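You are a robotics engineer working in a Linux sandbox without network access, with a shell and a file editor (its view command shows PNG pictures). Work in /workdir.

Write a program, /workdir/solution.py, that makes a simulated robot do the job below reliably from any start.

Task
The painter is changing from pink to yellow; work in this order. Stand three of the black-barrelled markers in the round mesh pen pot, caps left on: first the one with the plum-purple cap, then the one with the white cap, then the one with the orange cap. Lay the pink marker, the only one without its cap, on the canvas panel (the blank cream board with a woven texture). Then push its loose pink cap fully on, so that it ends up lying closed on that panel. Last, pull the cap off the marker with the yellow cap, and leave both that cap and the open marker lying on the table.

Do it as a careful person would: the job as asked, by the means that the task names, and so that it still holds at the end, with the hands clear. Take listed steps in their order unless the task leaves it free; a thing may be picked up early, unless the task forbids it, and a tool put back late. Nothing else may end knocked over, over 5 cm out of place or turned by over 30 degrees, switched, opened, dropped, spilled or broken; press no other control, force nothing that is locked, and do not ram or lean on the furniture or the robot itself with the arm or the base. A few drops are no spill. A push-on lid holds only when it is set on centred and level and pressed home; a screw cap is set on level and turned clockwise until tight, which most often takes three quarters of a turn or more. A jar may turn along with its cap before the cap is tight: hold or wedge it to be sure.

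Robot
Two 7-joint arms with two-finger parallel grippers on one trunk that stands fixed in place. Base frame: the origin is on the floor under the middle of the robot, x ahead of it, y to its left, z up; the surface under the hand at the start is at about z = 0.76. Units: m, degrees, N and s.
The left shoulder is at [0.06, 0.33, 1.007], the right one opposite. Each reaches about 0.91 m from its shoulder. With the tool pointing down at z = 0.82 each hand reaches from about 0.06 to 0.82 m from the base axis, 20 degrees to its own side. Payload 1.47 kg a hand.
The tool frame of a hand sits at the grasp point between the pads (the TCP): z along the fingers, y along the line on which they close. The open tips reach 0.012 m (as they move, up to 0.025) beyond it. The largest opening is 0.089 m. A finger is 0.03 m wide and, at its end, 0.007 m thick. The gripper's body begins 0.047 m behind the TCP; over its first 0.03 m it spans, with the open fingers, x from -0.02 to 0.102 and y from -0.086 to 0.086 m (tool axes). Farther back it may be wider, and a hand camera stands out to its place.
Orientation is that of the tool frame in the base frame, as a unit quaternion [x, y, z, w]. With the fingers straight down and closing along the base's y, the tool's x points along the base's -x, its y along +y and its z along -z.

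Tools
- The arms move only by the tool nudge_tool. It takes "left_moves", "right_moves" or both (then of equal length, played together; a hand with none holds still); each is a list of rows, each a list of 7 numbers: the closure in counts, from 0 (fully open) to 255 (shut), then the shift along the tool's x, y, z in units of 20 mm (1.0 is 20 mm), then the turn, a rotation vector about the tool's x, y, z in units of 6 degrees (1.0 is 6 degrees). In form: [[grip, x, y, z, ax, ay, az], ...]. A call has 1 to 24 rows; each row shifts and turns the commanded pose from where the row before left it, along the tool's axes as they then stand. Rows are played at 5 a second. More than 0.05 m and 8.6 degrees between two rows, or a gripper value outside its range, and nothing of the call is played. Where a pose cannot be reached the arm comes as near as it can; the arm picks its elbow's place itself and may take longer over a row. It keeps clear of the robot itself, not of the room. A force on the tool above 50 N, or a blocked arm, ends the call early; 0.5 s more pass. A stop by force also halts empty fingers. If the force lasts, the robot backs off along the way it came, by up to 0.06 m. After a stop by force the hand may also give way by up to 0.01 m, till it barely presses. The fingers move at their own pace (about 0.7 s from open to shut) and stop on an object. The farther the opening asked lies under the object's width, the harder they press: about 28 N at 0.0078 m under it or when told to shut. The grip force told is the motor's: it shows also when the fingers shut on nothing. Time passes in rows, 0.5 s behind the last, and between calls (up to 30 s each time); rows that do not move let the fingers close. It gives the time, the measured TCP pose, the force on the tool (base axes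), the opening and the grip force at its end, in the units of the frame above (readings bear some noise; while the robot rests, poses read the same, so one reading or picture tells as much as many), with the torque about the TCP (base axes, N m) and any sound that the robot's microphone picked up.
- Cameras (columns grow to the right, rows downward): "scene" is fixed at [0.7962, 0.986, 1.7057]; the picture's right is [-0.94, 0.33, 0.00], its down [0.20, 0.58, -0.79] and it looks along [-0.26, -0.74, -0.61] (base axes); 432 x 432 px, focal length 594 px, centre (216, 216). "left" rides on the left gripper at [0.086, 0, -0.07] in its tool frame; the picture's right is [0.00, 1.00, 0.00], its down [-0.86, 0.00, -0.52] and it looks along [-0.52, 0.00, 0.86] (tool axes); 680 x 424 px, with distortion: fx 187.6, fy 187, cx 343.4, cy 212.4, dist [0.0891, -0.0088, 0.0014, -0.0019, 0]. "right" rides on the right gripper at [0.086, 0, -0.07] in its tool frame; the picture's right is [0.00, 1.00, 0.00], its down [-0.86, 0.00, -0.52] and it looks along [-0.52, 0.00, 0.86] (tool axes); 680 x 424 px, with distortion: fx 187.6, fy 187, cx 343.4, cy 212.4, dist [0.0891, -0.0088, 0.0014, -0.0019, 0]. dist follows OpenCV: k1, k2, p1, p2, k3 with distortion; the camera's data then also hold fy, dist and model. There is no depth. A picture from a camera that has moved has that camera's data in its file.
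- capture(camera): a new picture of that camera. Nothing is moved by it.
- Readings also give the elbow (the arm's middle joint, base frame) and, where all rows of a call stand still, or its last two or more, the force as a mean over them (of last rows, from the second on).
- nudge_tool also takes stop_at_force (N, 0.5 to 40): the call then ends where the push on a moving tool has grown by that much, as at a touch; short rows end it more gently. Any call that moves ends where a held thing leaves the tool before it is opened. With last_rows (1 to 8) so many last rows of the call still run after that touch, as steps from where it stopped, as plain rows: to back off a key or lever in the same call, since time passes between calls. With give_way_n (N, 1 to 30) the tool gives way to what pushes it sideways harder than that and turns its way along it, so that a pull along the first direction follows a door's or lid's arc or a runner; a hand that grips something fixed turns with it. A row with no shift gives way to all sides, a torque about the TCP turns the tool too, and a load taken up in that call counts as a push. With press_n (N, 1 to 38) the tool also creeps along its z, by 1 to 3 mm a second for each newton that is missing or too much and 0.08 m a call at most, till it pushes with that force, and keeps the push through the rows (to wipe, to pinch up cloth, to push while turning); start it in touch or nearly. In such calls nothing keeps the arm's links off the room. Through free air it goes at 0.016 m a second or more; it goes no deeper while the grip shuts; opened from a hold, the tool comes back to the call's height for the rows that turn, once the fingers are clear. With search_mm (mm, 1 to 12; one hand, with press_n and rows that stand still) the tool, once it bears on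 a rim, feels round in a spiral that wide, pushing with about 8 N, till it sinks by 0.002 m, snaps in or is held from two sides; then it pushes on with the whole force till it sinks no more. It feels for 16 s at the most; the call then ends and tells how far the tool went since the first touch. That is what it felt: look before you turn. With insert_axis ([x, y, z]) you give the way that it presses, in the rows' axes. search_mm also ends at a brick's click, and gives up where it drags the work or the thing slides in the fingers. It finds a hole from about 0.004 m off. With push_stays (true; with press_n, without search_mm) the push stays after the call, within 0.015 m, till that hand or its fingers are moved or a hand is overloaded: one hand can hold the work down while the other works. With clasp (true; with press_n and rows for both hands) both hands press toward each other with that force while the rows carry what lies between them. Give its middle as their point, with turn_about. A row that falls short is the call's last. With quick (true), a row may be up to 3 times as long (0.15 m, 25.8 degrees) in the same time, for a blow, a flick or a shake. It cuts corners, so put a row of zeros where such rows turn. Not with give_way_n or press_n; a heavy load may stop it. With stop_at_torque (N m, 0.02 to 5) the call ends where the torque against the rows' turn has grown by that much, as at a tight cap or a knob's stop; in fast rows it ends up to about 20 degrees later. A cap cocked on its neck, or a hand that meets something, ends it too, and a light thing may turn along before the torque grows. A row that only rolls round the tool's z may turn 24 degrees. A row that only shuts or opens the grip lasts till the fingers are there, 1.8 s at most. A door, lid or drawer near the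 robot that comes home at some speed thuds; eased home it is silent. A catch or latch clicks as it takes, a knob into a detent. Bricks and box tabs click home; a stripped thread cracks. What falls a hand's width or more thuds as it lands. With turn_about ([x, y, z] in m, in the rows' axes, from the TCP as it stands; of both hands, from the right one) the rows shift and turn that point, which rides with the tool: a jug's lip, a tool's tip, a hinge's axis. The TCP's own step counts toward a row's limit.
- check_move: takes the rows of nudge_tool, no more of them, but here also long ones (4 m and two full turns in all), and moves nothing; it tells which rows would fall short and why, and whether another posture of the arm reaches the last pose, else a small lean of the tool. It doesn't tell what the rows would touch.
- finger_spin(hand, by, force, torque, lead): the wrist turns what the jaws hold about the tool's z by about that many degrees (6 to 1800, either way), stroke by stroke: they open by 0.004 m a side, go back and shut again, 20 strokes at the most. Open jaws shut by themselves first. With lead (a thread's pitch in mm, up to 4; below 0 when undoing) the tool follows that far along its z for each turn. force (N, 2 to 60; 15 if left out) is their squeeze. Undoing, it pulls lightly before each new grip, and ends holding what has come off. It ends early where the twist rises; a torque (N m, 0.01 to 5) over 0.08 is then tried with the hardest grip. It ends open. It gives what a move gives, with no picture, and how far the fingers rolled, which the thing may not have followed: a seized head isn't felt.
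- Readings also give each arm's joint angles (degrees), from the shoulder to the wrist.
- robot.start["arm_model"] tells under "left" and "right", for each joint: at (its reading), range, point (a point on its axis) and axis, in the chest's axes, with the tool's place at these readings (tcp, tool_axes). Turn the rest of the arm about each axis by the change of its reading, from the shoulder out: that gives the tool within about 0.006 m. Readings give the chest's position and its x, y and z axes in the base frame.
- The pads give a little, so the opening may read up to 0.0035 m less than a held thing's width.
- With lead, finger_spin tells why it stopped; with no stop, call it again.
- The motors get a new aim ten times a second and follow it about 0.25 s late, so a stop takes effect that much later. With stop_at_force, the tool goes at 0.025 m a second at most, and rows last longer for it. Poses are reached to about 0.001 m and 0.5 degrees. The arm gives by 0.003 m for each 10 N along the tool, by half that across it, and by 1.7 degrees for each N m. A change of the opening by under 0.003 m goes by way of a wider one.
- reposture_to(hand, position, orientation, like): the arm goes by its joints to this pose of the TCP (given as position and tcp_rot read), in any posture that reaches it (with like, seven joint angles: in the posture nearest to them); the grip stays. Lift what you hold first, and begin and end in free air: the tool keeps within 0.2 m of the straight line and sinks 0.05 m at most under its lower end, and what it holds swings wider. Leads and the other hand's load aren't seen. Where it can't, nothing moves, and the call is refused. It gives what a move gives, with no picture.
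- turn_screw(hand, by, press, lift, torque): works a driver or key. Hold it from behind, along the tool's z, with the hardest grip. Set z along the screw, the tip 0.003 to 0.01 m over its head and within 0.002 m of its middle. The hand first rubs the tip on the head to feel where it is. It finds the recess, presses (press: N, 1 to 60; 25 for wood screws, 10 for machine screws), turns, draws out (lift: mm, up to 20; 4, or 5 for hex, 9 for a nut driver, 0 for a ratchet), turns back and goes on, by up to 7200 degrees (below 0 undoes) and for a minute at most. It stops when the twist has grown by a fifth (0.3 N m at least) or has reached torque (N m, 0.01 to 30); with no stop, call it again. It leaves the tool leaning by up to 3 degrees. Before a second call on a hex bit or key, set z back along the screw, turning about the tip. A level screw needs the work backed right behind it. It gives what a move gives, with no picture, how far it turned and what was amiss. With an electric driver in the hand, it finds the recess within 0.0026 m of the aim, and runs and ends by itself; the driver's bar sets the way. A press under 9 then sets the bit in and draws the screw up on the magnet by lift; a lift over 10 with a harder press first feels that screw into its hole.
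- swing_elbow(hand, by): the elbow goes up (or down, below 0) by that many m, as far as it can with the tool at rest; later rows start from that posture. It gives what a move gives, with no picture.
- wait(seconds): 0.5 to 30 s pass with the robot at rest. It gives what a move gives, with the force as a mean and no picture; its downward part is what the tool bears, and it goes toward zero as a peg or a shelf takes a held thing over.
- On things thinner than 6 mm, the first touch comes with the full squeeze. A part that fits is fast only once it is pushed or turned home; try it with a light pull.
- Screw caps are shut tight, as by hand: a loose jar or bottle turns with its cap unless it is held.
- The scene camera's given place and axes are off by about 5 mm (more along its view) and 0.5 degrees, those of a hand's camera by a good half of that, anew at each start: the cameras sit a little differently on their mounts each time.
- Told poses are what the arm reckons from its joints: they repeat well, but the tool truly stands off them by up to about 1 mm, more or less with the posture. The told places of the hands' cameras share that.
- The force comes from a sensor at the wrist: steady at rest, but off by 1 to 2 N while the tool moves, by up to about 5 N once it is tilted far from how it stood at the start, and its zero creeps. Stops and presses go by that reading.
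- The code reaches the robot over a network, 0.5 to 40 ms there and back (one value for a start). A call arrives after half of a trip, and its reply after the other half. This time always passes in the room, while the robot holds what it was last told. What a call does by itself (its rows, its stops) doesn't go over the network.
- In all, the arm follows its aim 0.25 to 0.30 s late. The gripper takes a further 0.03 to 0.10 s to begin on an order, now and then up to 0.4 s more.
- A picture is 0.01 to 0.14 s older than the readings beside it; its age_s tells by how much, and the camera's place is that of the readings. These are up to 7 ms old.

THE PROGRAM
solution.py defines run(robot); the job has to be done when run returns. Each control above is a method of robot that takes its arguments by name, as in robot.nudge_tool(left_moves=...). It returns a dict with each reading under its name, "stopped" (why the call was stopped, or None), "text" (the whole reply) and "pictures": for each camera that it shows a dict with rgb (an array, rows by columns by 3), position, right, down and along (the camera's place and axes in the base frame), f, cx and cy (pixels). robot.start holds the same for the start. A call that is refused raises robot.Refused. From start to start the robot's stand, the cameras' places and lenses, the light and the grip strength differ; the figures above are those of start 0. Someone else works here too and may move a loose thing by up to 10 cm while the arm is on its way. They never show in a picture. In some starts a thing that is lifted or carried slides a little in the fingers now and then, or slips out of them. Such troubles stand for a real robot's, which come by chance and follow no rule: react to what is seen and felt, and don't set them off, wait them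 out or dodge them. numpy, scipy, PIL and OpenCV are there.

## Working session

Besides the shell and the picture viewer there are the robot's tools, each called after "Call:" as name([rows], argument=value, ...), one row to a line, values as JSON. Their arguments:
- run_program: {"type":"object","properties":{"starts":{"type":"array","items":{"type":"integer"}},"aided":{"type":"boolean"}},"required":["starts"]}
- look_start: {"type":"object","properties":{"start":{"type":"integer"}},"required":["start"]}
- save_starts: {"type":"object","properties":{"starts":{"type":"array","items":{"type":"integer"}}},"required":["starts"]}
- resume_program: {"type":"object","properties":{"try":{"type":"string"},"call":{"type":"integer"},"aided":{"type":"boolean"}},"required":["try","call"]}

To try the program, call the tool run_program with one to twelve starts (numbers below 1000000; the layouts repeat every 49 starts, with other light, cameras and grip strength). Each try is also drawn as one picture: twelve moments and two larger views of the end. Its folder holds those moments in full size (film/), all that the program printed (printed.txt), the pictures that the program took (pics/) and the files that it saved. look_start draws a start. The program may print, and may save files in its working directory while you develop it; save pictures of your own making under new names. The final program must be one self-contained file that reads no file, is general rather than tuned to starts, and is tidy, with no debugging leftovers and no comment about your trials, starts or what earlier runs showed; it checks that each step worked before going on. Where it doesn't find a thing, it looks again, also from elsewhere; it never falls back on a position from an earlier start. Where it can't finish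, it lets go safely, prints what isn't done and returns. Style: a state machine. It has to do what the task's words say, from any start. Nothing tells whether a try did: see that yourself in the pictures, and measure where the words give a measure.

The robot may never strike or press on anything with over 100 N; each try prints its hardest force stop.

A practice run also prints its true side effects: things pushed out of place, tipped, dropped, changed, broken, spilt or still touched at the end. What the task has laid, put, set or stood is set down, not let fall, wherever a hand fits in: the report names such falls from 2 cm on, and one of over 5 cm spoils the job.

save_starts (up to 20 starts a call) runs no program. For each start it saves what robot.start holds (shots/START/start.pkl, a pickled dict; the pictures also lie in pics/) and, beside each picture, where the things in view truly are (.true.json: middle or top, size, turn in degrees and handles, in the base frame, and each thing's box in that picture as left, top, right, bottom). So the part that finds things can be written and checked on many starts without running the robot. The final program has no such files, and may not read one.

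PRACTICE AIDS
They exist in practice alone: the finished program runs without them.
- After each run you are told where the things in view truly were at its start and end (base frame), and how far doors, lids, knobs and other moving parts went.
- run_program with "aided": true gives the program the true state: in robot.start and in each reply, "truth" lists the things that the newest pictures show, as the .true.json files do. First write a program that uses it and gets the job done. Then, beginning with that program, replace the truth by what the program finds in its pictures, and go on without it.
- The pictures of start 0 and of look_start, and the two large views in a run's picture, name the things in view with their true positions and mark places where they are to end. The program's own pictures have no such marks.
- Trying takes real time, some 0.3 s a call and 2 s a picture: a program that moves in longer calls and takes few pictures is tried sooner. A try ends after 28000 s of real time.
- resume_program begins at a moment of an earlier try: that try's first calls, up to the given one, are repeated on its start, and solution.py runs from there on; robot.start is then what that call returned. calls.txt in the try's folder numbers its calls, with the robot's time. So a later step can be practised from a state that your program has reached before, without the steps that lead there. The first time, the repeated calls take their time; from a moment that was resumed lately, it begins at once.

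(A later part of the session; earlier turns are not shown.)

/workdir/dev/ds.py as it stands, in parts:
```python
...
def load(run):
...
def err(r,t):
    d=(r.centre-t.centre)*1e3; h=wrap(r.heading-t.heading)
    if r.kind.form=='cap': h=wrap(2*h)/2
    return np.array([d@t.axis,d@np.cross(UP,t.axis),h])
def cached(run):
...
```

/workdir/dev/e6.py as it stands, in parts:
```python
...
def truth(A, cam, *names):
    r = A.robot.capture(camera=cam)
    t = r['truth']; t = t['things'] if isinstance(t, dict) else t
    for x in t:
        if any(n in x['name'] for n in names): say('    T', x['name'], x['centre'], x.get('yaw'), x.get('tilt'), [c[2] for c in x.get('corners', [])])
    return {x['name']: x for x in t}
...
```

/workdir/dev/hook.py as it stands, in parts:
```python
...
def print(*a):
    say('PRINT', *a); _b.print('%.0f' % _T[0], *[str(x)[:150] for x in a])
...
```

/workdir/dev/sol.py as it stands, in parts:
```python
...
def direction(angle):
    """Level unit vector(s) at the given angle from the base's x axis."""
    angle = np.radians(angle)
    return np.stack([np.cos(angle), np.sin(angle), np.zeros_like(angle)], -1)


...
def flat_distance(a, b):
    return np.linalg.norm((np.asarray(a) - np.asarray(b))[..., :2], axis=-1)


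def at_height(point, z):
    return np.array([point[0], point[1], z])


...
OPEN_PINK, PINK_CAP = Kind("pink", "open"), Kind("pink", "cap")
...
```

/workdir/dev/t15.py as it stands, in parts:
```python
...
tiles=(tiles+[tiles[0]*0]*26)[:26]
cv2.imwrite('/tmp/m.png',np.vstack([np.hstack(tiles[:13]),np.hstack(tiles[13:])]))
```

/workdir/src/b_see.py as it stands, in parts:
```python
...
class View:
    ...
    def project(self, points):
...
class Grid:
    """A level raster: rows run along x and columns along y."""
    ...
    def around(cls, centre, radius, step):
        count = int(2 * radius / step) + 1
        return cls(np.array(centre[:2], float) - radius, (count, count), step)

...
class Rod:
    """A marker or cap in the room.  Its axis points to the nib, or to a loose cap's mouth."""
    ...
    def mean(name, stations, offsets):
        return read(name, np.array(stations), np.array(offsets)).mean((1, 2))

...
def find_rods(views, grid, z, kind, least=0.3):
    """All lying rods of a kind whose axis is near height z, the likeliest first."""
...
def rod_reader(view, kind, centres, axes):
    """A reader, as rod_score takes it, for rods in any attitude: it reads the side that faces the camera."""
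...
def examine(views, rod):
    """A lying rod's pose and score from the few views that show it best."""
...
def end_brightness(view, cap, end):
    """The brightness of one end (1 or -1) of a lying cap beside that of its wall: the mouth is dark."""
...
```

```bash
cd /workdir/runs/012_start5; cut -c1-220 log.txt | awk '$1>380 && $1<760'
```

```text
 388.0    pic 183 left
 388.0    find -> <pink cap [677.8, 7.6, 766.6] h-5.1 e0.0 s0.97 err(0.1 -2.5 -1.4) tilt90>
 388.0    rooms [0.0245, 0.0245] [0.04, 0.04]
 388.0 > close_on <pink cap [677.8, 7.6, 766.6] h174.9 e-0.0 s0.97 err(-0.1 2.5 -1.4) tilt90> G(left 0 15) view
 393.9    feel left 2.5 False [[679.1, 7.2, 791.6] y-186 l15] left [-0.6, 0.3, 0.1] [1.0, 0.4, -0.9]
 395.2    set_fingers left 0.0000 -> 0.0141
 397.2 > put_down left <pink cap [580.0, 260.0, 766.6] h180.0 e0.0 s1.00 err(98.0 -250.0 -1.4) tilt90>
 405.8 > set_down_here left
 409.1    feel left 1.5 True [[582.1, 260.0, 791.1] y-180 l15] left [-0.1, 0.2, -5.5] [0.7, 0.8, -0.6]
 410.3    set_fingers left 0.0191 -> 0.0191
 415.2    pic 197 left
 415.2    find -> <pink cap [582.0, 258.2, 766.6] h-179.9 e0.0 s0.99 err(-1.9 1.8 -1.4) tilt90>
 415.2    rooms [0.0245, 0.0245] [0.04, 0.04]
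 415.2 > close_on <pink cap [582.0, 258.2, 766.6] h-179.9 e0.0 s0.99 err(-1.9 1.8 -1.4) tilt90> G(left -3 -15) view
 420.5    feel left 2.5 False [[587.5, 258.1, 789.8] y-180 l-15] left [-0.6, 0.1, -0.6] [0.2, -0.4, 0.5]
 421.8    set_fingers left 0.0000 -> 0.0145
 434.0    pic 205 right
 434.0    find -> None
 434.0 > look_for open pink marker
 436.9    pic 207 right
 436.9    find -> <open pink marker [431.1, 144.6, 769.6] h90.5 e0.0 s1.00 err(-1.4 -1.1 -0.4) tilt90>
 442.2    pic 210 right
 442.2    find -> None
 442.2 > look_for open pink marker
 445.6    pic 212 right
 445.6    find -> <open pink marker [431.0, 145.1, 769.6] h90.3 e0.0 s1.00 err(-0.9 -1.0 -0.4) tilt90>
 450.8    pic 215 right
 450.8    find -> None
 450.8 > look_for open pink marker
 454.2    pic 217 right
 454.2    find -> <open pink marker [430.7, 144.8, 769.6] h90.5 e0.0 s1.00 err(-1.2 -0.7 -0.4) tilt90>
 459.4    pic 220 right
 459.4    find -> None
 459.4 > look_for open pink marker
 462.4    pic 222 right
 462.4    find -> <open pink marker [431.0, 144.6, 769.6] h90.3 e0.0 s1.00 err(-1.4 -1.0 -0.4) tilt90>
 467.2    pic 225 right
 467.2    find -> None
 467.2 > look_for open pink marker
 470.5    pic 227 right
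 470.5    find -> <open pink marker [431.1, 144.8, 769.6] h90.5 e0.0 s1.00 err(-1.2 -1.0 -0.4) tilt90>
 475.6    pic 230 right
 475.6    find -> <open pink marker [430.0, 145.6, 769.6] h90.6 e0.0 s0.92 err(-0.4 0.0 -0.4) tilt90>
 475.6    rooms [0.0255, 0.0255] [0.04, 0.04]
 475.6 > close_on <open pink marker [430.0, 145.6, 769.6] h90.6 e0.0 s0.92 err(-0.4 0.0 -0.4) tilt90> G(right -20 -15) view
 480.9    feel right 2.5 False [[430.8, 124.9, 793.7] y-269 l-15] left [-0.6, 0.5, -0.5] [0.1, 0.0, 0.4]
 482.1    set_fingers right 0.0000 -> 0.0120
 494.2    feel left 10 True [[429.2, 228.8, 797.3] y-89 l-13] left [0.6, -38.4, -1.1] [0.5, 1.1, 0.0]
 498.3    feel left 20 True [[429.4, 217.3, 797.1] y-89 l-13] left [0.5, -35.9, -1.2] [0.6, 2.9, -0.3]
 500.6 PRINT Setback (push the pink cap on): the pink cap did not snap on
 500.6 > let_go
 501.6 > set_down_here left
 504.4    feel left 1.5 True [[429.3, 243.6, 794.0] y-89 l-14] left [-0.8, 0.1, -9.1] [0.1, 0.5, 0.2]
 506.7    feel left 5 True [[429.4, 243.9, 793.8] y-89 l-14] left [-0.9, -0.2, -3.9] [0.5, -0.2, 0.1]
 508.1    set_fingers left 0.0195 -> 0.0191
 511.0 > set_down_here right
 513.1    feel right 1.5 True [[435.1, 109.0, 794.1] y-270 l-15] left [0.1, -0.2, -5.2] [0.0, 0.1, 0.3]
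 514.5    set_fingers right 0.0174 -> 0.0172
 517.4 > cap_pink
 523.3    pic 258 left
 523.3    find -> <pink cap [430.6, 233.0, 766.6] h91.8 e0.0 s1.00 err(-5.0 -0.5 -3.4) tilt83>
 523.3    rooms [0.0245, 0.0245] [0.04, 0.04]
 523.3 > close_on <pink cap [430.6, 233.0, 766.6] h-88.2 e-0.0 s1.00 err(5.0 0.5 -3.4) tilt83> G(left -3 -15) view
 528.3    feel left 2.5 False [[431.0, 235.2, 792.3] y-88 l-15] left [-0.5, 0.2, -0.6] [0.3, 0.6, -0.1]
 529.4    set_fingers left 0.0000 -> 0.0141
 541.2    pic 266 right
 541.2    find -> None
 541.2 > look_for open pink marker
 544.2    pic 268 right
 544.2    find -> <open pink marker [435.9, 128.3, 769.6] h90.5 e0.0 s1.00 err(-1.7 -0.9 -0.4) tilt90>
 549.2    pic 271 right
 549.2    find -> None
 549.2 > look_for open pink marker
 552.1    pic 273 right
 552.1    find -> <open pink marker [435.8, 128.3, 769.6] h90.3 e0.0 s1.00 err(-1.7 -0.8 -0.4) tilt90>
 557.0    pic 276 right
 557.0    find -> None
 557.0 > look_for open pink marker
 560.0    pic 278 right
 560.0    find -> <open pink marker [435.9, 128.5, 769.6] h90.3 e0.0 s1.00 err(-1.5 -0.9 -0.4) tilt90>
 564.9    pic 281 right
 564.9    find -> None
 564.9 > look_for open pink marker
 567.9    pic 283 right
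 567.9    find -> <open pink marker [436.0, 128.3, 769.6] h90.3 e0.0 s1.00 err(-1.7 -1.0 -0.4) tilt90>
 572.6    pic 286 right
 572.6    find -> None
 572.6 > look_for open pink marker
 575.5    pic 288 right
 575.5    find -> <open pink marker [436.1, 128.5, 769.6] h90.3 e0.0 s1.00 err(-1.5 -1.1 -0.4) tilt90>
 580.4    pic 291 right
 580.4    find -> <open pink marker [435.2, 129.5, 769.6] h90.5 e0.0 s0.91 err(-0.5 -0.2 -0.4) tilt90>
 580.4    rooms [0.0255, 0.0255] [0.04, 0.04]
 580.4 > close_on <open pink marker [435.2, 129.5, 769.6] h90.5 e0.0 s0.91 err(-0.5 -0.2 -0.4) tilt90> G(right -20 -15) view
 585.7    feel right 2.5 False [[436.4, 109.2, 793.7] y-270 l-15] left [-1.0, 0.1, -0.5] [0.0, 0.1, 0.4]
 586.9    set_fingers right 0.0000 -> 0.0124
 600.3    feel left 10 True [[435.5, 200.5, 799.0] y-90 l-13] left [0.2, -29.2, -0.6] [-0.3, 2.3, -0.2]
 604.6    feel left 20 True [[436.1, 188.8, 799.5] y-90 l-13] left [-0.3, -26.5, -1.5] [0.2, 0.3, 0.5]
 607.4 PRINT Setback (push the pink cap on): the pink cap did not snap on
 607.4 > let_go
 608.4 > set_down_here left
 612.2    feel left 1.5 True [[434.7, 225.2, 791.6] y-89 l-14] left [-0.4, 0.0, -5.3] [0.6, 0.2, -0.1]
 613.3    set_fingers left 0.0191 -> 0.0195
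 616.3 > set_down_here right
 618.3    feel right 1.5 True [[440.1, 93.1, 794.2] y90 l-15] left [0.0, 0.1, -5.5] [0.0, 0.1, 0.2]
 619.9    set_fingers right 0.0174 -> 0.0172
 622.8 > cap_pink
 628.7    pic 317 left
 628.7    find -> <pink cap [435.0, 226.1, 766.6] h-89.3 e0.0 s1.00 err(4.9 -0.1 -3.4) tilt83>
 628.7    rooms [0.0245, 0.0245] [0.04, 0.04]
 628.7 > close_on <pink cap [435.0, 226.1, 766.6] h-89.3 e0.0 s1.00 err(4.9 -0.1 -3.4) tilt83> G(left -3 -15) view
 633.8    feel left 2.5 False [[435.5, 230.5, 790.0] y-89 l-15] left [-0.6, 0.5, -0.8] [0.6, 0.5, -0.1]
 635.4    set_fingers left 0.0000 -> 0.0145
 647.2    pic 325 right
 647.2    find -> <open pink marker [439.8, 113.0, 769.6] h90.1 e0.0 s0.91 err(-1.0 0.2 -0.4) tilt90>
 647.2    rooms [0.0255, 0.0255] [0.04, 0.04]
 647.2 > close_on <open pink marker [439.8, 113.0, 769.6] h90.1 e0.0 s0.91 err(-1.0 0.2 -0.4) tilt90> G(right -20 -15) view
 652.5    feel right 2.5 False [[440.1, 93.4, 793.4] y90 l-15] left [-0.3, -0.6, -0.2] [0.0, -0.1, 0.4]
 653.6    set_fingers right 0.0000 -> 0.0120
 668.2    feel left 10 True [[440.9, 170.5, 799.0] y-90 l-13] left [-0.6, -13.0, -2.2] [0.7, -0.5, 2.9]
 671.6    feel left 20 False [[442.2, 152.0, 800.0] y-90 l-13] left [-1.9, -3.5, -3.5] [0.3, 5.6, 8.4]
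 675.6 PRINT Setback (push the pink cap on): the pink cap did not snap on
 675.6 > let_go
 676.6 > set_down_here left
 679.2    feel left 1.5 True [[439.4, 209.0, 791.4] y-90 l-14] left [-0.5, -0.2, -2.5] [0.6, 0.6, -0.2]
 680.3    set_fingers left 0.0191 -> 0.0191
 683.3 > set_down_here right
 685.3    feel right 1.5 True [[440.2, 90.5, 793.7] y90 l-16] left [0.0, 0.4, -5.5] [0.3, 0.3, 1.1]
 686.5    set_fingers right 0.0170 -> 0.0172
 689.4 > cap_pink
 695.1    pic 350 left
 695.1    find -> <pink cap [439.9, 208.8, 770.6] h-90.0 e0.0 s0.94 err(0.2 -0.1 -1.4) tilt90>
 695.1    rooms [0.0245, 0.0245] [0.04, 0.04]
 695.1 > close_on <pink cap [439.9, 208.8, 770.6] h-90.0 e0.0 s0.94 err(0.2 -0.1 -1.4) tilt90> G(left -3 -15) view
 700.2    feel left 2.5 False [[439.8, 213.7, 792.9] y-90 l-15] left [0.1, 0.1, 0.3] [0.2, 0.3, -0.3]
 701.4    set_fingers left 0.0000 -> 0.0141
 713.6    pic 358 right
 713.6    find -> None
 713.6 > look_for open pink marker
 716.6    pic 360 right
 716.6    find -> <open pink marker [441.1, 110.0, 769.6] h90.0 e0.0 s1.00 err(-1.0 -1.1 -0.4) tilt90>
 721.1    pic 363 right
 721.1    find -> <open pink marker [440.2, 110.7, 769.6] h90.1 e0.0 s0.96 err(-0.3 -0.2 -0.4) tilt90>
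 721.1    rooms [0.0255, 0.0255] [0.04, 0.04]
 721.1 > close_on <open pink marker [440.2, 110.7, 769.6] h90.1 e0.0 s0.96 err(-0.3 -0.2 -0.4) tilt90> G(right -20 -15) view
 726.3    feel right 2.5 False [[440.2, 90.3, 793.5] y-270 l-15] left [0.0, 0.2, -0.3] [0.0, 0.2, 0.3]
 727.4    set_fingers right 0.0000 -> 0.0120
 740.1    feel left 10 True [[440.4, 190.2, 797.7] y-90 l-13] left [0.3, -34.6, -2.4] [0.7, 2.0, -0.1]
 744.2    feel left 20 True [[440.9, 179.3, 796.4] y-90 l-13] left [-0.1, -32.7, -1.4] [0.2, 1.6, 0.2]
 746.8 PRINT Setback (push the pink cap on): the pink cap did not snap on
 746.8 > let_go
 747.8 > set_down_here left
 750.5    feel left 1.5 True [[441.0, 209.1, 793.2] y-90 l-14] left [-0.2, 0.3, -5.2] [0.3, 0.4, -0.2]
 751.7    set_fingers left 0.0191 -> 0.0191
 754.6 > set_down_here right
 756.7    feel right 1.5 True [[444.9, 73.8, 793.4] y90 l-15] left [-0.0, -0.0, -5.0] [0.2, -0.1, 0.2]
 757.9    set_fingers right 0.0174 -> 0.0172
```

```bash
cd /workdir/runs/012_start8; cut -c1-260 log.txt | awk '$1>100 && $1<215'
```

```text
 104.1    pic 41 left
 104.1    find -> <capped plum marker [642.6, 162.0, 766.4] h66.5 e0.0 s0.99 err(-1.5 0.9 -0.6) tilt89>
 110.5    reposture left [[641.9, 161.8, 940.5] y66 l0] [48, 35, -44, 83, 25, 72, -112] [13, 28, 4, 84, -2, 69, -97] 0.0007
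 112.0    pic 45 left
 112.0    find -> <capped plum marker [643.1, 162.7, 766.4] h66.3 e0.0 s0.98 err(-0.6 0.6 -0.6) tilt89>
 112.0 > roll_aside <capped plum marker [643.1, 162.7, 766.4] h66.3 e0.0 s0.98 err(-0.6 0.6 -0.6) tilt89> G(left 0 0)
 118.5    feel left 1.5 True [[646.7, 160.7, 797.8] y66 l0] left [-0.3, 0.6, -3.2] [0.1, -0.4, 0.4]
 126.8    pic 53 left
 126.8    find -> <capped plum marker [631.0, 168.5, 766.4] h67.1 e0.0 s0.97 err(-0.3 2.0 -0.6) tilt89>
 126.8    rooms [0.0255, 0.0109] [0.04, 0.0208]
 126.8 > close_on <capped plum marker [631.0, 168.5, 766.4] h67.1 e0.0 s0.97 err(-0.3 2.0 -0.6) tilt89> G(left -52 0) view
 132.9    feel left 2.5 False [[611.8, 120.6, 789.4] y67 l-0] left [-1.0, 0.0, -0.4] [0.0, -0.5, 0.1]
 134.2    set_fingers left 0.0000 -> 0.0124
 136.2 > put_down left <capped plum marker [520.0, 340.0, 766.4] h150.0 e0.0 s1.00 err(183.9 -92.5 -0.6) tilt89>
 145.0 > set_down_here left
 148.4    feel left 1.5 True [[565.8, 314.4, 789.4] y-210 l0] left [-0.3, -0.0, -6.0] [0.6, -0.2, 0.4]
 149.6    set_fingers left 0.0170 -> 0.0172
 157.5    pic 68 left
 157.5    find -> <capped plum marker [520.5, 338.3, 766.4] h150.4 e0.0 s0.64 err(-0.4 1.7 -0.6) tilt89>
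 157.5    rooms [0.0245, 0.0245] [0.04, 0.04]
 157.5 > close_on <capped plum marker [520.5, 338.3, 766.4] h150.4 e0.0 s0.64 err(-0.4 1.7 -0.6) tilt89> G(left 55 45) view
 163.3    feel left 2.5 False [[466.3, 369.6, 789.5] y-209 l45] left [0.0, -0.5, 0.2] [-0.5, -0.8, -1.0]
 164.4    set_fingers left 0.0000 -> 0.0140
 166.4 > lower_into_pot left
 168.6 REFUSED reposture_to it found no way there; nothing moved
 169.7       >> 75 left hand out of reach, approached as far as the arm can: row 1
 173.1       >> 76 left hand out of reach, approached as far as the arm can: row 14 (row 14: joint 1, 6 at its end (1 is at the shoulder); short by 0.009 m and 3.0 degrees)
 174.0       >> 77 left hand out of reach, approached as far as the arm can: row 1
 174.8       >> 78 left hand out of reach, approached as far as the arm can: row 1 (row 1: joint 1, 6 at its end (1 is at the shoulder); short by 0.006 m and 1.0 degrees)
 176.1 REFUSED reposture_to it found no way there; nothing moved
 176.1 PRINT Setback (stand the plum marker in the pot): it found no way there; nothing moved
 176.1 > let_go
 178.0       >> 82 left hand out of reach, approached as far as the arm can: row 1 (row 1: joint 1, 6 at its end (1 is at the shoulder); short by 0.016 m and 0.0 degrees)
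 178.8       >> 83 left hand out of reach, approached as far as the arm can: row 1
 179.6       >> 84 left hand out of reach, approached as far as the arm can: row 1 (row 1: joint 1, 6 at its end (1 is at the shoulder); short by 0.009 m and 0.0 degrees)
 179.6 PRINT Setback (stand the plum marker in the pot): the left arm fell short
 179.6 > let_go
 181.4       >> 86 left hand out of reach, approached as far as the arm can: row 1 (row 1: joint 1, 6 at its end (1 is at the shoulder); short by 0.008 m and 1.0 degrees)
 182.3       >> 87 left hand out of reach, approached as far as the arm can: row 1
 183.1       >> 88 left hand out of reach, approached as far as the arm can: row 1 (row 1: joint 1, 6 at its end (1 is at the shoulder); short by 0.007 m and 1.0 degrees)
 183.1 PRINT Setback (stand the plum marker in the pot): the left arm fell short
 183.1 > let_go
 184.9       >> 90 left hand out of reach, approached as far as the arm can: row 1 (row 1: joint 1, 6 at its end (1 is at the shoulder); short by 0.014 m and 1.0 degrees)
 185.8       >> 91 left hand out of reach, approached as far as the arm can: row 1
 186.5       >> 92 left hand out of reach, approached as far as the arm can: row 1 (row 1: joint 1, 6 at its end (1 is at the shoulder); short by 0.011 m and 1.0 degrees)
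 186.5 PRINT Setback (stand the plum marker in the pot): the left arm fell short
 186.5 > let_go
 188.3       >> 94 left hand out of reach, approached as far as the arm can: row 1 (row 1: joint 1, 6 at its end (1 is at the shoulder); short by 0.008 m and 1.0 degrees)
 189.2       >> 95 left hand out of reach, approached as far as the arm can: row 1
 190.0       >> 96 left hand out of reach, approached as far as the arm can: row 1 (row 1: joint 1, 6 at its end (1 is at the shoulder); short by 0.006 m and 1.0 degrees)
 191.3 REFUSED reposture_to it found no way there; nothing moved
 192.2       >> 99 left hand out of reach, approached as far as the arm can: row 1
 196.4 REFUSED reposture_to it found no way there; nothing moved
 197.9       >> 102 left hand out of reach, approached as far as the arm can: row 1
 197.9 > put_down left <capped plum marker [500.0, 340.0, 766.4] h150.0 e0.0 s1.00 err(18.2 10.5 -0.6) tilt89>
 199.5 REFUSED reposture_to it found no way there; nothing moved
 200.4       >> 105 left hand out of reach, approached as far as the arm can: row 1
 206.2 REFUSED reposture_to it found no way there; nothing moved
 207.5       >> 108 left hand out of reach, approached as far as the arm can: row 1
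 211.2 > set_down_here left
 214.5    feel left 1.5 True [[446.2, 371.1, 789.5] y-210 l45] left [-0.4, 0.2, -5.0] [-0.6, -0.6, -1.0]
```

```bash
cd /workdir/runs/012_start5; cut -c1-220 log.txt | awk '$1<100' | head -30;  cut -c1-220 log.txt | awk '$1>350 && $1<390'; cut -c1-220 log.txt | awk '$1>760' | grep -E "PRINT|bright|feel left (10|20)|pink cap \[.*G\(|>>"; ls pics | head -80 | tr '\n' ' '; for s in 6 7 8; do echo; echo $s; grep -E "bright|feel left (10|20)|>>.*(snap|pop)|close_on <pink cap" ../012_start$s/log.txt | cut -c1-200; done
```

```text
   4.5    reposture right [[379.6, -460.2, 1009.6] y-56 l-0] [26, -35, -38, 134, -21, 75, -126] [-13, -26, -8, 135, -4, 71, -143] 0.0007
   7.0    pic 4 left
  10.8    pic 6 left
  16.3    reposture left [[580.2, 149.2, 940.0] y-169 l-0] [61, 24, -49, 99, 19, 66, 17] [22, 17, -3, 100, 1, 64, 29] 0.0007
  16.3    pic 9 left
  20.1    pic 11 left
  23.8    pic 14 left
  30.8    pic 17 left
  37.1    pic 20 right
  40.9    pic 22 right
  44.7    pic 24 right
  48.5    pic 26 right
  52.2    pic 29 right
  59.2    pic 32 right
  59.2    calibrate -> ([-0.0003, -0.0004, -0.0029, 0.0003, -0.0007, 0.0034], 0.7580)
  59.2    calibrate -> ([-0.0006, -0.0027, -0.0022, -0.0006, -0.0022, -0.0006], 0.7602)
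  59.2    find_pot -> ([0.479, -0.104, 0.7591], 0.6368)
  59.2    find_panel -> ([0.428, 0.148, 0.7631], 90.0000, 0.9216)
  70.8    feel right 2 True [[460.0, -320.2, 784.9] y-60 l0] left [0.0, 0.2, -12.5] [-0.1, 0.0, 0.3]
  71.9    touch_table right -> 0.7596
  71.9    calibrate -> ([-0.0004, -0.0001, -0.0021, 0.0002, -0.0004, 0.0032], 0.7596)
  71.9    calibrate -> ([-0.0006, -0.0028, -0.0025, -0.0005, -0.0022, -0.0006], 0.7596)
  71.9    find -> <capped plum marker [643.3, 108.9, 766.1] h66.6 e0.0 s1.00 err(-3.1 -0.7 -0.9) tilt89>
  71.9    find -> <capped white marker [658.1, 96.7, 766.1] h68.5 e0.0 s1.00 err(-2.1 -0.9 -1.9) tilt89>
  71.9    find -> <capped orange marker [750.2, -146.0, 766.1] h57.5 e0.0 s0.96 err(-0.5 -2.9 -0.9) tilt89>
  71.9    find -> <capped yellow marker [743.8, -96.9, 766.1] h56.7 e0.0 s0.71 err(-2.0 -2.3 -0.9) tilt89>
  71.9    find -> <open pink marker [706.8, -40.4, 765.6] h69.9 e0.0 s1.00 err(-1.0 -1.2 -0.4) tilt90>
  71.9    find -> <pink cap [678.4, 7.1, 766.6] h174.1 e0.0 s0.98 err(-0.8 3.9 -1.4) tilt90>
  71.9 > pot_marker capped plum marker
  71.9    potting_yaw None -> (250.0000, (left, right))
 350.9    feel right 1.5 True [[430.3, 144.2, 797.0] y-270 l-20] left [-0.1, -0.2, -7.6] [0.1, 0.0, -0.2]
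 352.2    set_fingers right 0.0170 -> 0.0172
 358.4    pic 172 right
 358.4    find_panel -> ([0.43, 0.148, 0.7636], 90.0000, 0.9267)
 358.4    find -> <open pink marker [430.8, 144.3, 769.6] h90.3 e0.0 s1.00 err(-1.7 -0.8 -0.4) tilt90>
 358.4 > cap_pink
 358.4 > find_mouth pink cap
 368.8    pic 176 right
 368.8    find -> <pink cap [668.5, 9.1, 766.6] h172.5 e0.0 s0.74 err(9.3 2.2 -1.4) tilt90>
 368.8    end_brightness -> 0.8184865
 376.8    pic 179 right
 376.8    find -> <pink cap [687.1, 6.7, 766.6] h175.6 e0.0 s0.69 err(-9.3 2.6 -1.4) tilt90>
 376.8    end_brightness -> 0.8510174
 388.0    pic 183 left
 388.0    find -> <pink cap [677.8, 7.6, 766.6] h-5.1 e0.0 s0.97 err(0.1 -2.5 -1.4) tilt90>
 388.0    rooms [0.0245, 0.0245] [0.04, 0.04]
 388.0 > close_on <pink cap [677.8, 7.6, 766.6] h174.9 e-0.0 s0.97 err(-0.1 2.5 -1.4) tilt90> G(left 0 15) view
 800.4 > roll_aside <pink cap [442.0, 204.5, 770.6] h-85.9 e-0.0 s1.00 err(1.5 -0.1 -1.4) tilt90> G(left 0 0)
 811.6 > roll_aside <pink cap [445.4, 205.5, 770.6] h-86.5 e0.0 s0.99 err(0.5 -0.7 -1.4) tilt90> G(left 0 0)
 823.1 > roll_aside <pink cap [452.8, 205.9, 770.6] h-85.4 e0.0 s0.99 err(1.0 -1.2 -0.4) tilt89> G(left 0 0)
 836.8 > roll_aside <pink cap [453.1, 205.8, 770.6] h-85.2 e-0.0 s0.99 err(0.1 -0.9 -0.4) tilt89> G(left 0 0)
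 850.7 > roll_aside <pink cap [453.5, 204.6, 770.6] h-85.1 e-0.0 s0.99 err(1.3 -0.6 -0.4) tilt89> G(left 0 0)
 864.5 > roll_aside <pink cap [453.6, 205.2, 770.6] h-85.3 e0.0 s0.98 err(0.7 -0.5 -0.4) tilt90> G(left 0 0)
 876.0 > close_on <pink cap [459.8, 205.6, 770.6] h-85.1 e0.0 s0.97 err(0.3 -1.2 -0.4) tilt90> G(left -3 -15) view
 921.5    feel left 10 True [[431.2, 217.6, 795.6] y-89 l-14] left [0.3, -35.9, -1.3] [0.5, 1.5, 0.1]
 925.8    feel left 20 True [[431.5, 205.5, 795.1] y-89 l-14] left [0.2, -32.8, -1.0] [0.8, 2.5, -0.2]
 928.3 PRINT Setback (push the pink cap on): the pink cap did not snap on
 950.3 > close_on <pink cap [431.4, 226.4, 766.6] h-88.9 e0.0 s0.99 err(4.6 -0.7 -2.4) tilt83> G(left -3 -15) view
1005.1    feel left 10 False [[438.6, 164.9, 799.8] y-90 l-13] left [-1.7, -1.2, -3.2] [-0.2, 4.8, 10.6]
1007.2    feel left 20 False [[439.2, 157.4, 799.9] y-89 l-13] left [-2.3, -2.7, -3.6] [-0.3, 12.6, 17.9]
1011.2 PRINT Setback (push the pink cap on): the pink cap did not snap on
1030.2 > close_on <pink cap [432.2, 212.8, 770.6] h-89.2 e0.0 s0.97 err(1.1 -0.8 -0.4) tilt90> G(left -3 -15) view
1091.6    feel left 10 True [[438.6, 200.9, 795.3] y-89 l-13] left [-0.8, -34.9, -1.0] [0.1, 1.3, -0.1]
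1095.8    feel left 20 True [[437.8, 189.9, 794.9] y-89 l-13] left [0.1, -32.9, -0.9] [0.4, 2.4, -0.1]
1098.3 PRINT Setback (push the pink cap on): the pink cap did not snap on
1129.2 PRINT Not done: push the pink cap on; leave the pink marker closed on the panel; bring the yellow marker within reach of both hands; pull the yellow cap off; leave the yellow marker and its cap on the table; check
000_left.json 000_left.png 000_right.json 000_right.png 000_scene.json 000_scene.png 005_left.json 005_left.png 007_left.json 007_left.png 011_left.json 011_left.png 014_left.json 014_left.png 017_left.json 017_left.png 021_left.json 021_left.png 025_right.json 025_right.png 027_right.json 027_right.png 030_right.json 030_right.png 032_right.json 032_right.png 036_right.json 036_right.png 040_right.json 040_right.png 053_left.json 053_left.png 063_left.json 063_left.png 083_left.json 083_left.png 093_left.json 093_left.png 096_left.json 096_left.png 105_left.json 105_left.png 107_left.json 107_left.png 113_left.json 113_left.png 123_left.json 123_left.png 127_left.json 127_left.png 135_left.json 135_left.png 137_left.json 137_left.png 141_right.json 141_right.png 161_right.json 161_right.png 169_right.json 169_right.png 172_right.json 172_right.png 180_right.json 180_right.png 182_right.json 182_right.png 187_right.json 187_right.png 194_right.json 194_right.png 205_right.json 205_right.png 210_right.json 210_right.png 213_right.json 213_right.png 218_left.json 218_left.png 233_left.json 233_left.png 
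6
 365.8    end_brightness -> 0.28910053
 375.0    end_brightness -> 0.88121146
 379.8 > close_on <pink cap [629.1, 63.2, 766.8] h-5.4 e-0.0 s0.84 err(0.9 2.3 -1.2) tilt90> G(left -3 -15) view
 428.6       >> 201 heard: snap
 428.6    feel left 10 False [[381.4, 242.1, 797.4] y-90 l-13] left [-0.4, -2.0, -0.2] [0.7, 5.9, 1.1]
 520.6       >> 245 heard: pop

7
 416.2    end_brightness -> 0.55991566
 425.0    end_brightness -> 0.2945197
 443.5 > close_on <pink cap [626.3, 11.4, 767.1] h-4.9 e-0.0 s0.87 err(-1.8 1.2 -0.9) tilt90> G(left -3 -15) view
 490.9       >> 222 heard: snap
 492.5    feel left 10 False [[380.3, 192.3, 797.1] y-89 l-13] left [-0.8, -3.2, 0.3] [1.2, 9.5, 0.1]
 587.3       >> 267 heard: pop

8
 472.2    end_brightness -> 0.2939072
 481.4    end_brightness -> 0.57582414
 486.2 > close_on <pink cap [676.5, 60.6, 766.9] h-5.1 e-0.0 s0.91 err(-1.5 -0.6 -1.1) tilt90> G(left -3 -15) view
 536.8       >> 268 heard: snap
 536.8    feel left 10 False [[427.6, 243.1, 796.7] y-90 l-13] left [-0.7, -2.4, 0.2] [2.5, 7.0, -1.4]
 630.3       >> 312 heard: pop
```

```bash
cd /workdir/dev; cat ds.py; cat > t16.py <<'EOF'
from ds import *
tiles=[]
for run in sys.argv[1:]:
  for v in cached(run):
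    m=v.truth.get('pink marker cap')
    if not m: continue
    c=np.array(m['centre'])
    if c[2]>.775 or not 0.11<v.position[2]-.76<0.15 or flat_distance(v.position,c)>.12 or flat_distance(v.position,c)<.06 or v.opening<.08: continue
    u=v.project(c).astype(int)
    im=(v.rgb[max(u[1]-35,0):u[1]+35,u[0]-35:u[0]+35].clip(0,1)**.8*255).astype(np.uint8)[...,::-1]
    im=cv2.resize(im,(280,280),interpolation=cv2.INTER_CUBIC); cv2.putText(im,'%s %d'%(run[4:],v.n),(0,12),0,.45,(0,255,0)); tiles.append(im)
while len(tiles)%4: tiles.append(tiles[0]*0)
cv2.imwrite('/tmp/m.png',np.vstack([np.hstack(tiles[i:i+4]) for i in range(0,len(tiles),4)]))
EOF
python3 t16.py 012_start5 012_start6 012_start7 012_start8 011_start1 011_start3
```

```text
import sys,os,pickle,time,glob; sys.path.insert(0,'/workdir/dev')
from sol import *
np.set_printoptions(suppress=True,linewidth=200,precision=2)
def load(run):
    d=f'/workdir/runs/{run}'; V=pickle.load(open(d+'/views.pkl','rb'))
    files=sorted(f for f in glob.glob(d+'/pics/*.png') if not os.path.basename(f).startswith('000'))
    assert len(files)==len(V),(len(files),len(V))
    mounts={}
    for v in V:
        if np.any(v['mount']): mounts.setdefault(v['hand'],v['mount'])
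    out=[]
    for v,f in zip(V,files):
        pic=dict(v['pic'],rgb=cv2.imread(f)[...,::-1])
        w=View(pic,mounts[v['hand']],v['reading'][v['hand']+'_opening']).balance(.76)
        w.n,w.hand,w.truth,w.reading,w.file=v['n'],v['hand'],v['truth'],v['reading'],f
        out.append(w)
    return out
def true_rod(view,paint):
    """true pose from marker + cap entries; None if unknown"""
    t=view.truth; m,c=t.get(paint+' paint marker'),t.get(paint+' marker cap')
    if m is None: return None
    if c is not None and abs(np.linalg.norm(np.subtract(c['centre'],m['centre']))-.0495)<.003:
        return Rod(Kind(paint,'capped'),np.array(m['centre']),unit(np.subtract(c['centre'],m['centre'])))
    return None
def fill_truth(V):
    """carry the truth over pictures that do not list a thing, where it stands still before and after"""
    names={n for v in V for n in v.truth}
    for n in names:
        idx=[i for i,v in enumerate(V) if n in v.truth]
        for i,v in enumerate(V):
            if n in v.truth: continue
            a=[j for j in idx if j<i][-1:]; b=[j for j in idx if j>i][:1]
            if (a and b and np.abs(np.subtract(V[a[0]].truth[n]['centre'],V[b[0]].truth[n]['centre'])).max()<.0011) or (not a and b[0]<12):
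                v.truth=dict(v.truth); v.truth[n]=V[b[0]].truth[n]
    return V
def true_rods(v):
    out={}
    for p in ('plum','white','orange','yellow','pink'):
        r=true_rod(v,p); m,c=v.truth.get(p+' paint marker'),v.truth.get(p+' marker cap')
        if r is not None: out[r.kind]=r
        elif m and c and p in('yellow','pink'):
            if abs(m['tilt']-90)<3:
                a=direction(m['yaw']) if abs(wrap(m['yaw']+110))<1 else None
                h=70. if abs(m['centre'][2]-.766)<.0006 and p=='pink' else 90.
                out[Kind(p,'open')]=Rod(Kind(p,'open'),np.array(m['centre']),direction(h))
            out[Kind(p,'cap')]=Rod(Kind(p,'cap'),np.array(c['centre']),direction(-4. if p=='pink' else 90.))
    return out
def err(r,t):
    d=(r.centre-t.centre)*1e3; h=wrap(r.heading-t.heading)
    if r.kind.form=='cap': h=wrap(2*h)/2
    return np.array([d@t.axis,d@np.cross(UP,t.axis),h])
def cached(run):
    f=f'/tmp/ds_{run}.pkl'
    if not os.path.exists(f):
        V=fill_truth(load(run))
        for v in V: v.rgb=v.rgb.astype(np.float16)
        pickle.dump(V,open(f,'wb'))
    V=pickle.load(open(f,'rb'))
    for v in V: v.rgb=v.rgb.astype(np.float32)
    return V
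strip=level_strip
```

View /tmp/m.png

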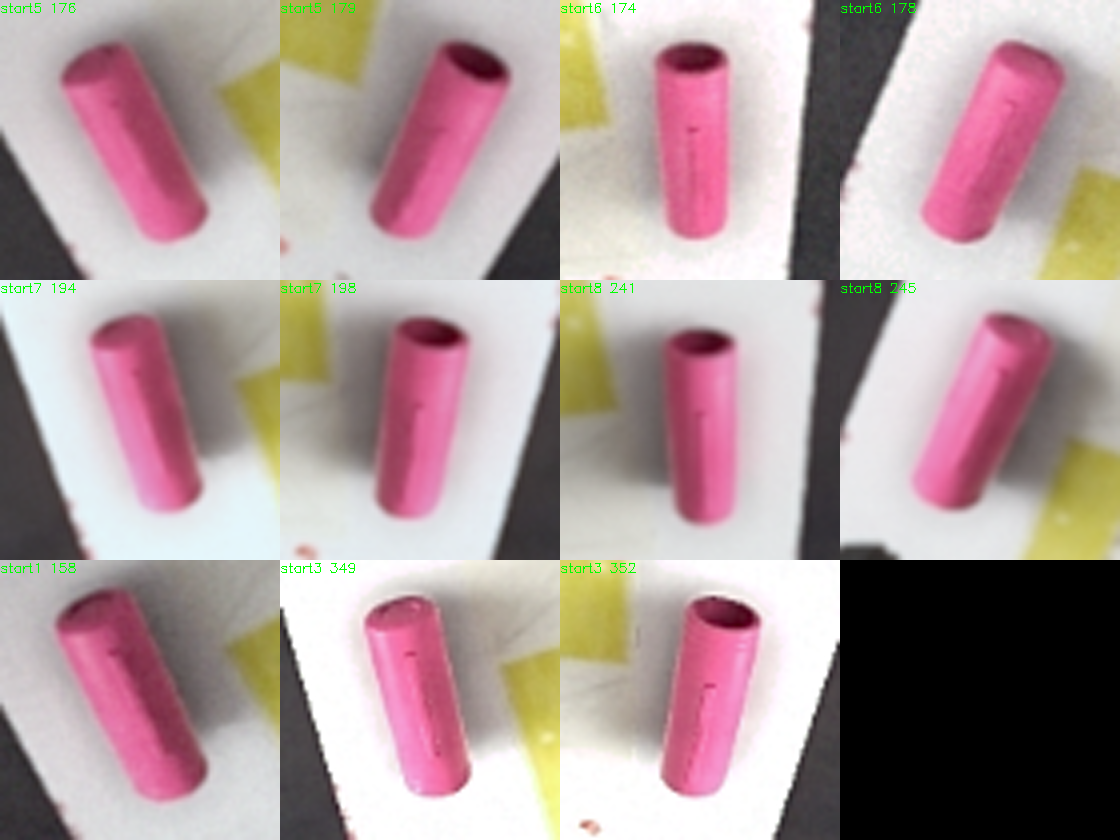

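```bash
cd /workdir/dev; cat > t17.py <<'EOF'
from ds import *
for run in sys.argv[1:]:
  for v in cached(run):
    m=v.truth.get('pink marker cap')
    if not m: continue
    c=np.array(m['centre'])
    if c[2]>.775 or not 0.11<v.position[2]-.76<0.15 or flat_distance(v.position,c)>.12 or flat_distance(v.position,c)<.06 or v.opening<.08: continue
    rod=Rod(PINK_CAP,at_height(c,.767),direction(-5.))
    end=np.sign((v.position-c)@rod.axis)
    read=rod_reader(v,rod.kind,rod.centre[None],rod.axis[None])
    print(run,v.n,end,np.round(read('ring',-end*np.arange(.008,.034,.001),np.array([-.002,0,.002])).mean(2)[0],1))
    rs=find_rods([v],Grid.around(c,.1,.001),.767,PINK_CAP,.1)
    for r in rs[:4]:
        r2=examine([v],replace(r,centre=at_height(r.centre,.767)))
        print('    ',err(r,rod),'%.2f'%r.score,err(r2,rod),'%.2f'%r2.score)
    r2=examine([v],rod); print('   guess',err(r2,rod),'%.2f'%r2.score, 'bright %.2f %.2f'%(end_brightness(v,rod,end),end_brightness(v,r2,end)))
EOF
python3 t17.py 012_start5 012_start6 012_start7 012_start8 011_start1 011_start3
```

```text
012_start5 176 -1.0 [1.  1.  1.  1.  0.6 0.3 0.  0.  0.  0.  0.  0.  0.  0.  0.  0.  0.  0.  0.  0.  0.  0.  0.  0.  0.  0. ]
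     [-5.89 -1.52 -1.  ] 0.94 [-10.14  -1.81  -2.38] 0.83
     [22.58 63.21 -1.  ] 0.28 [22.92 67.23  3.74] 0.26
   guess [-10.    -1.82  -2.41] 0.85 bright 0.54 0.84
012_start5 179 1.0 [1.  1.  1.  1.  0.3 0.3 0.  0.  0.  0.  0.  0.  0.  0.  0.  0.  0.  0.  0.  0.  0.  0.  0.  0.  0.  0. ]
     [ 4.25 -2.64 -1.  ] 0.88 [10.25 -2.39  1.75] 0.64
     [35.7  62.35 -9.  ] 0.28 [46.45 68.06  6.32] 0.07
     [89.77 40.98 25.  ] 0.16 [80.   35.92 11.55] 0.06
   guess [10.25 -2.31  1.72] 0.64 bright 0.29 0.86
012_start6 174 1.0 [1.  1.  1.  1.  1.  1.  1.  1.  1.  1.  1.  1.  0.5 0.  0.  0.  0.  0.  0.  0.  0.  0.  0.  0.  0.  0. ]
     [0.82 2.08 1.  ] 0.98 [0.07 2.08 0.2 ] 0.98
     [35.27 67.33  1.  ] 0.25 [35.49 71.61 10.5 ] 0.19
     [87.43 44.79 -9.  ] 0.21 [95.07 51.45  4.21] 0.32
   guess [-0.   2.1  0. ] 0.98 bright 0.28 0.29
012_start6 178 -1.0 [1.  1.  1.  1.  0.7 0.3 0.  0.  0.  0.  0.  0.  0.  0.  0.  0.  0.  0.  0.  0.  0.  0.  0.  0.  0.  0. ]
     [-4.16  1.64  1.  ] 0.99 [-9.16  1.68 -0.38] 0.79
     [23.22 67.28 -1.  ] 0.27 [24.05 71.44  3.07] 0.24
     [96.39 45.57 61.  ] 0.10 [100.02  48.99  61.  ] 0.00
   guess [-9.    1.63 -0.69] 0.95 bright 0.61 0.88
012_start7 194 -1.0 [0.9 0.9 0.9 0.9 0.9 0.9 0.9 0.9 0.9 0.9 0.9 0.7 0.1 0.  0.  0.  0.  0.  0.  0.  0.  0.  0.  0.  0.  0. ]
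     [-7.15  1.38  7.  ] 0.88 [-1.07  1.    0.12] 0.86
     [ 20.24  67.02 -27.  ] 0.22 [  8.56  77.18 -17.78] 0.00
   guess [-1.    0.99  0.11] 0.86 bright 0.54 0.56
012_start7 198 1.0 [1.  1.  1.  1.  1.  1.  1.  1.  1.  1.  1.  1.  0.6 0.  0.  0.  0.  0.  0.  0.  0.  0.  0.  0.  0.  0. ]
     [ 0.91  1.08 -1.  ] 0.93 [ 0.4   0.49 -1.23] 0.91
     [34.36 66.25  3.  ] 0.28 [43.85 75.24 22.34] 0.13
     [ 87.34  45.79 -11.  ] 0.23 [82.54 51.24  4.79] 0.18
   guess [ 0.49  0.49 -1.49] 0.93 bright 0.29 0.28
012_start8 241 1.0 [1.  1.  1.  1.  1.  1.  1.  1.  1.  1.  1.  1.  1.  1.  0.1 0.  0.  0.  0.  0.  0.  0.  0.  0.  0.  0. ]
     [-1.   -0.09  1.  ] 0.96 [-0.99 -0.49  0.31] 0.95
     [33.54 64.17  5.  ] 0.25 [33.88 68.96 10.54] 0.21
     [88.6  42.89 21.  ] 0.21 [76.12 36.61 23.45] 0.00
   guess [-1.   -0.41 -0.11] 0.95 bright 0.31 0.29
012_start8 245 -1.0 [1.  1.  1.  1.  1.  1.  1.  0.7 0.3 0.  0.  0.  0.  0.  0.  0.  0.  0.  0.  0.  0.  0.  0.  0.  0.  0. ]
     [-4.98 -0.44 -3.  ] 0.91 [-4.27 -1.06 -1.4 ] 0.91
     [21.49 64.12  7.  ] 0.24 [21.97 68.52  4.07] 0.20
   guess [-4.25 -1.09 -1.49] 0.91 bright 0.59 0.57
011_start1 158 -1.0 [1.  1.  0.7 0.3 0.  0.  0.  0.  0.  0.  0.  0.  0.  0.  0.  0.  0.  0.  0.  0.  0.  0.  0.  0.  0.  0. ]
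     [-6.89 -1.61  1.  ] 0.91 [-10.89  -1.38  -1.29] 0.80
     [21.58 63.12 -1.  ] 0.29 [21.42 68.14  5.57] 0.27
   guess [-10.75  -1.31  -1.38] 0.80 bright 0.41 0.78
011_start3 349 -1.0 [1.  1.  1.  1.  1.  1.  1.  1.  1.  1.  1.  1.  0.4 0.  0.  0.  0.  0.  0.  0.  0.  0.  0.  0.  0.  0. ]
     [-6.97 -0.61 13.  ] 0.86 [-0.36 -0.43  0.39] 0.88
     [ 20.5   64.03 -27.  ] 0.20 [  9.52  86.54 -27.  ] 0.00
   guess [-0.5  -0.5   0.34] 0.88 bright 0.59 0.58
011_start3 352 1.0 [1. 1. 1. 1. 1. 1. 1. 1. 1. 1. 1. 1. 0. 0. 0. 0. 0. 0. 0. 0. 0. 0. 0. 0. 0. 0.]
     [ 3.08 -0.73 -1.  ] 0.87 [ 1.07 -0.81 -0.77] 0.90
     [35.61 63.35 -9.  ] 0.28 [34.99 68.5  14.36] 0.27
     [86.69 41.71 -9.  ] 0.21 [85.55 47.6   3.69] 0.22
   guess [ 1.   -0.81 -0.69] 0.90 bright 0.33 0.30
```

```bash
cd /workdir/dev; cat kin.py; python3 - <<'EOF'
import pickle
s=pickle.load(open('/workdir/shots/8/start.pkl','rb'))
for h in ('left','right'):
    m=s['arm_model'][h]
    for j in m['joints'] if 'joints' in m else m: print(h,j)
V=pickle.load(open('/workdir/runs/012_start8/views.pkl','rb'))
for v in V:
    if 50<v['n']<130: print(v['n'],v['reading']['left_joint angles'],v['reading']['left_position'])
EOF
sed -n 70,112p /workdir/runs/012_start8/calls.txt | cut -c1-200; cat t12.py
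```

```text
import pickle,numpy as np
from scipy.spatial.transform import Rotation as R
from scipy.optimize import least_squares
np.set_printoptions(suppress=True,linewidth=200,precision=2)
M=pickle.load(open('/workdir/shots/0/start.pkl','rb'))['arm_model']
def fk(h,q):
    m=M[h]; p=np.array(m['tcp']); A=np.array(m['tool_axes']).T
    for i in range(6,-1,-1):
        r=R.from_rotvec(np.radians(q[i]-m['at'][i])*np.array(m['axis'][i])).as_matrix(); o=np.array(m['point'][i])
        p=o+r@(p-o); A=r@A
    return p+[0,0,1.007],A
def ik(h,p,A,like,w=1e-4):
    lo,hi=np.array(M[h]['range']).T
    def f(q):
        a,B=fk(h,q); return np.r_[(a-p)*100,R.from_matrix(B@A.T).as_rotvec()*30,(q-like)*w*10]
    s=least_squares(f,np.clip(like,lo+1,hi-1),bounds=(lo,hi)); return s.x,np.abs(s.fun[:6]).max()
if __name__=='__main__':
  for h,q in (('left',[43.9,42,-31.3,85.9,24.2,58.8,-106.6]),('left',[51.2,29.9,-47.7,111.8,28.8,50.8,-41.7]),('left',[76,5.5,-64.2,118.5,5.8,59.3,115.7]),('right',[55.9,-21.6,-75.4,150.1,-10.6,33.2,-70.3]),('right',[1.1,58.6,44.3,66,-39.3,69.8,-100.7]),('right',[-71.5,-78,88.7,104,93.2,87.5,93.6]),('right',[-141,-50.7,144,79.7,66.7,49.3,-80]),('left',[146.4,-24.3,-101.1,108.4,1.8,44.5,128.4]),('left',[86.3,-31.9,-101.2,164.1,-12,-20.4,-42.6])):
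    q=np.array(q,float); p,A=fk(h,q); s=1 if h=='left' else -1
    b=np.degrees(np.arctan2(p[1]-.33*s,p[0]-.06)); yaw=np.degrees(np.arctan2(A[1,1],A[0,1]))-90
    like=np.array([-s*b,20,0,100,0,70,s*((yaw-b)%360-180)])
    n,e=ik(h,p,A,like); P=np.array([fk(h,q+t*(n-q))[0] for t in np.linspace(0,1,21)])
    T=[np.degrees(R.from_matrix(fk(h,q+t*(n-q))[1]@A.T).magnitude()) for t in np.linspace(0,1,21)]
    print(h,q,'->',n.round(),'like',like[[0,6]].round(),'%.2f'%e,'dev',np.linalg.norm((P-p)[:,:2],axis=1).max().round(3),'sink',(p[2]-P[:,2].min()).round(3),'tilt %.0f'%max(T))
left at
left range
left point
left axis
left slides
left tcp
left tool_axes
right at
right range
right point
right axis
right slides
right tcp
right tool_axes
53 [15.3, 32.4, 6.8, 95.6, -4.6, 52.3, -89.9] [0.6151, 0.1177, 0.8308]
68 [74.9, -52.1, -82.5, 154.5, 78.3, -18.6, -134.3] [0.4672, 0.3709, 0.834]
119 [42.2, -4.7, 0.9, 123.4, -2.8, 51.7, 14.8] [0.4174, 0.0066, 0.9757]
121 [43.5, 0.7, 3.1, 117.2, -3.7, 52.7, 18.8] [0.4172, -0.0345, 0.9761]
125 [10.8, -9.3, -25.4, 157.9, 98.1, 26.6, -136.3] [0.4456, 0.3722, 0.8358]
70 163.3 s nudge_tool
71 164.4 s nudge_tool
72 166.4 s nudge_tool
73 168.6 s nudge_tool
74 169.7 s swing_elbow
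75 173.1 s nudge_tool
76 174.0 s swing_elbow
77 174.8 s nudge_tool
78 176.1 s nudge_tool
79 177.2 s wait
80 178.0 s nudge_tool
81 178.8 s swing_elbow
82 179.6 s nudge_tool
83 180.6 s wait
84 181.4 s nudge_tool
85 182.3 s swing_elbow
86 183.1 s nudge_tool
87 184.1 s wait
88 184.9 s nudge_tool
89 185.8 s swing_elbow
90 186.5 s nudge_tool
91 187.6 s wait
92 188.3 s nudge_tool
93 189.2 s swing_elbow
94 190.0 s nudge_tool
95 191.3 s nudge_tool
96 192.2 s swing_elbow
97 196.4 s nudge_tool
98 197.9 s swing_elbow
99 199.5 s nudge_tool
100 200.4 s swing_elbow
101 206.2 s nudge_tool
102 207.5 s swing_elbow
103 209.4 s nudge_tool
104 211.2 s nudge_tool
105 213.4 s nudge_tool
106 214.5 s wait
107 215.6 s nudge_tool
108 216.7 s wait
109 218.7 s nudge_tool
110 220.4 s nudge_tool
111 223.4 s nudge_tool
112 225.2 s reposture_to
from ds import *
def factors(kind,read):
    def mean(name, first, last, offsets=(-0.003, 0, 0.003)):
        return read(name, np.arange(first, last + 1e-6, 0.004), np.array(offsets)).mean((1, 2))
    across, near_ring = np.array([-0.003, 0, 0.003]), RING + np.arange(-0.003, 0.0031, 0.001)
    band = read("ring", near_ring, across)
    beside = np.minimum(*(read("black", near_ring + shift, across).mean(2) for shift in (-0.006, 0.006)))
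    barrel = np.min([mean("black", -0.058, -0.052), mean("black", -0.038, -0.006), mean("black", -0.004, 0.022)], 0)
    steps = np.diff(read("shade", np.arange(-0.04, 0.025, 0.004), np.arange(-0.009, 0.0091, 0.002)), axis=2)
    low, high = np.percentile(steps, (30, 70), axis=1)
    streaks = (low.clip(0) - high.clip(None, 0)).sum(1)
    return np.array([band.mean(2).max(),beside.max(),barrel[0],streaks[0],mean('paint',.034,.05)[0],mean('paint',.05,.066)[0],mean('cone',.049,.053,(-.001,.001))[0]])
tiles=[]
for run in sys.argv[1:]:
  for v in cached(run):
    for k,t in true_rods(v).items():
        if k.form=='cap' or t.centre[2]>.775: continue
        im,seen=strip(v,t,np.arange(-.07,.078,.0006),np.arange(-.014,.014,.0006)); d=np.linalg.norm(v.position-t.centre)
        if seen.mean()<.98 or d>.33: continue
        r=sharpen(v,t); read=rod_reader(v,k,r.centre[None],r.axis[None])
        if r.score<.56:
            im,seen=strip(v,r,np.arange(-.07,.078,.0006),np.arange(-.014,.014,.0006))
            print(len(tiles),run[4:],v.n,k.paint,'d%.2f'%d,factors(k,read),'%.2f'%(r.score))
            im=(im.clip(0,1)**.7*255).astype(np.uint8)[...,::-1].copy(); cv2.putText(im,'%d'%len(tiles),(0,10),0,.4,(0,255,0)); tiles.append(im)
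cv2.imwrite('/tmp/m.png',np.hstack(tiles[:24]))
```

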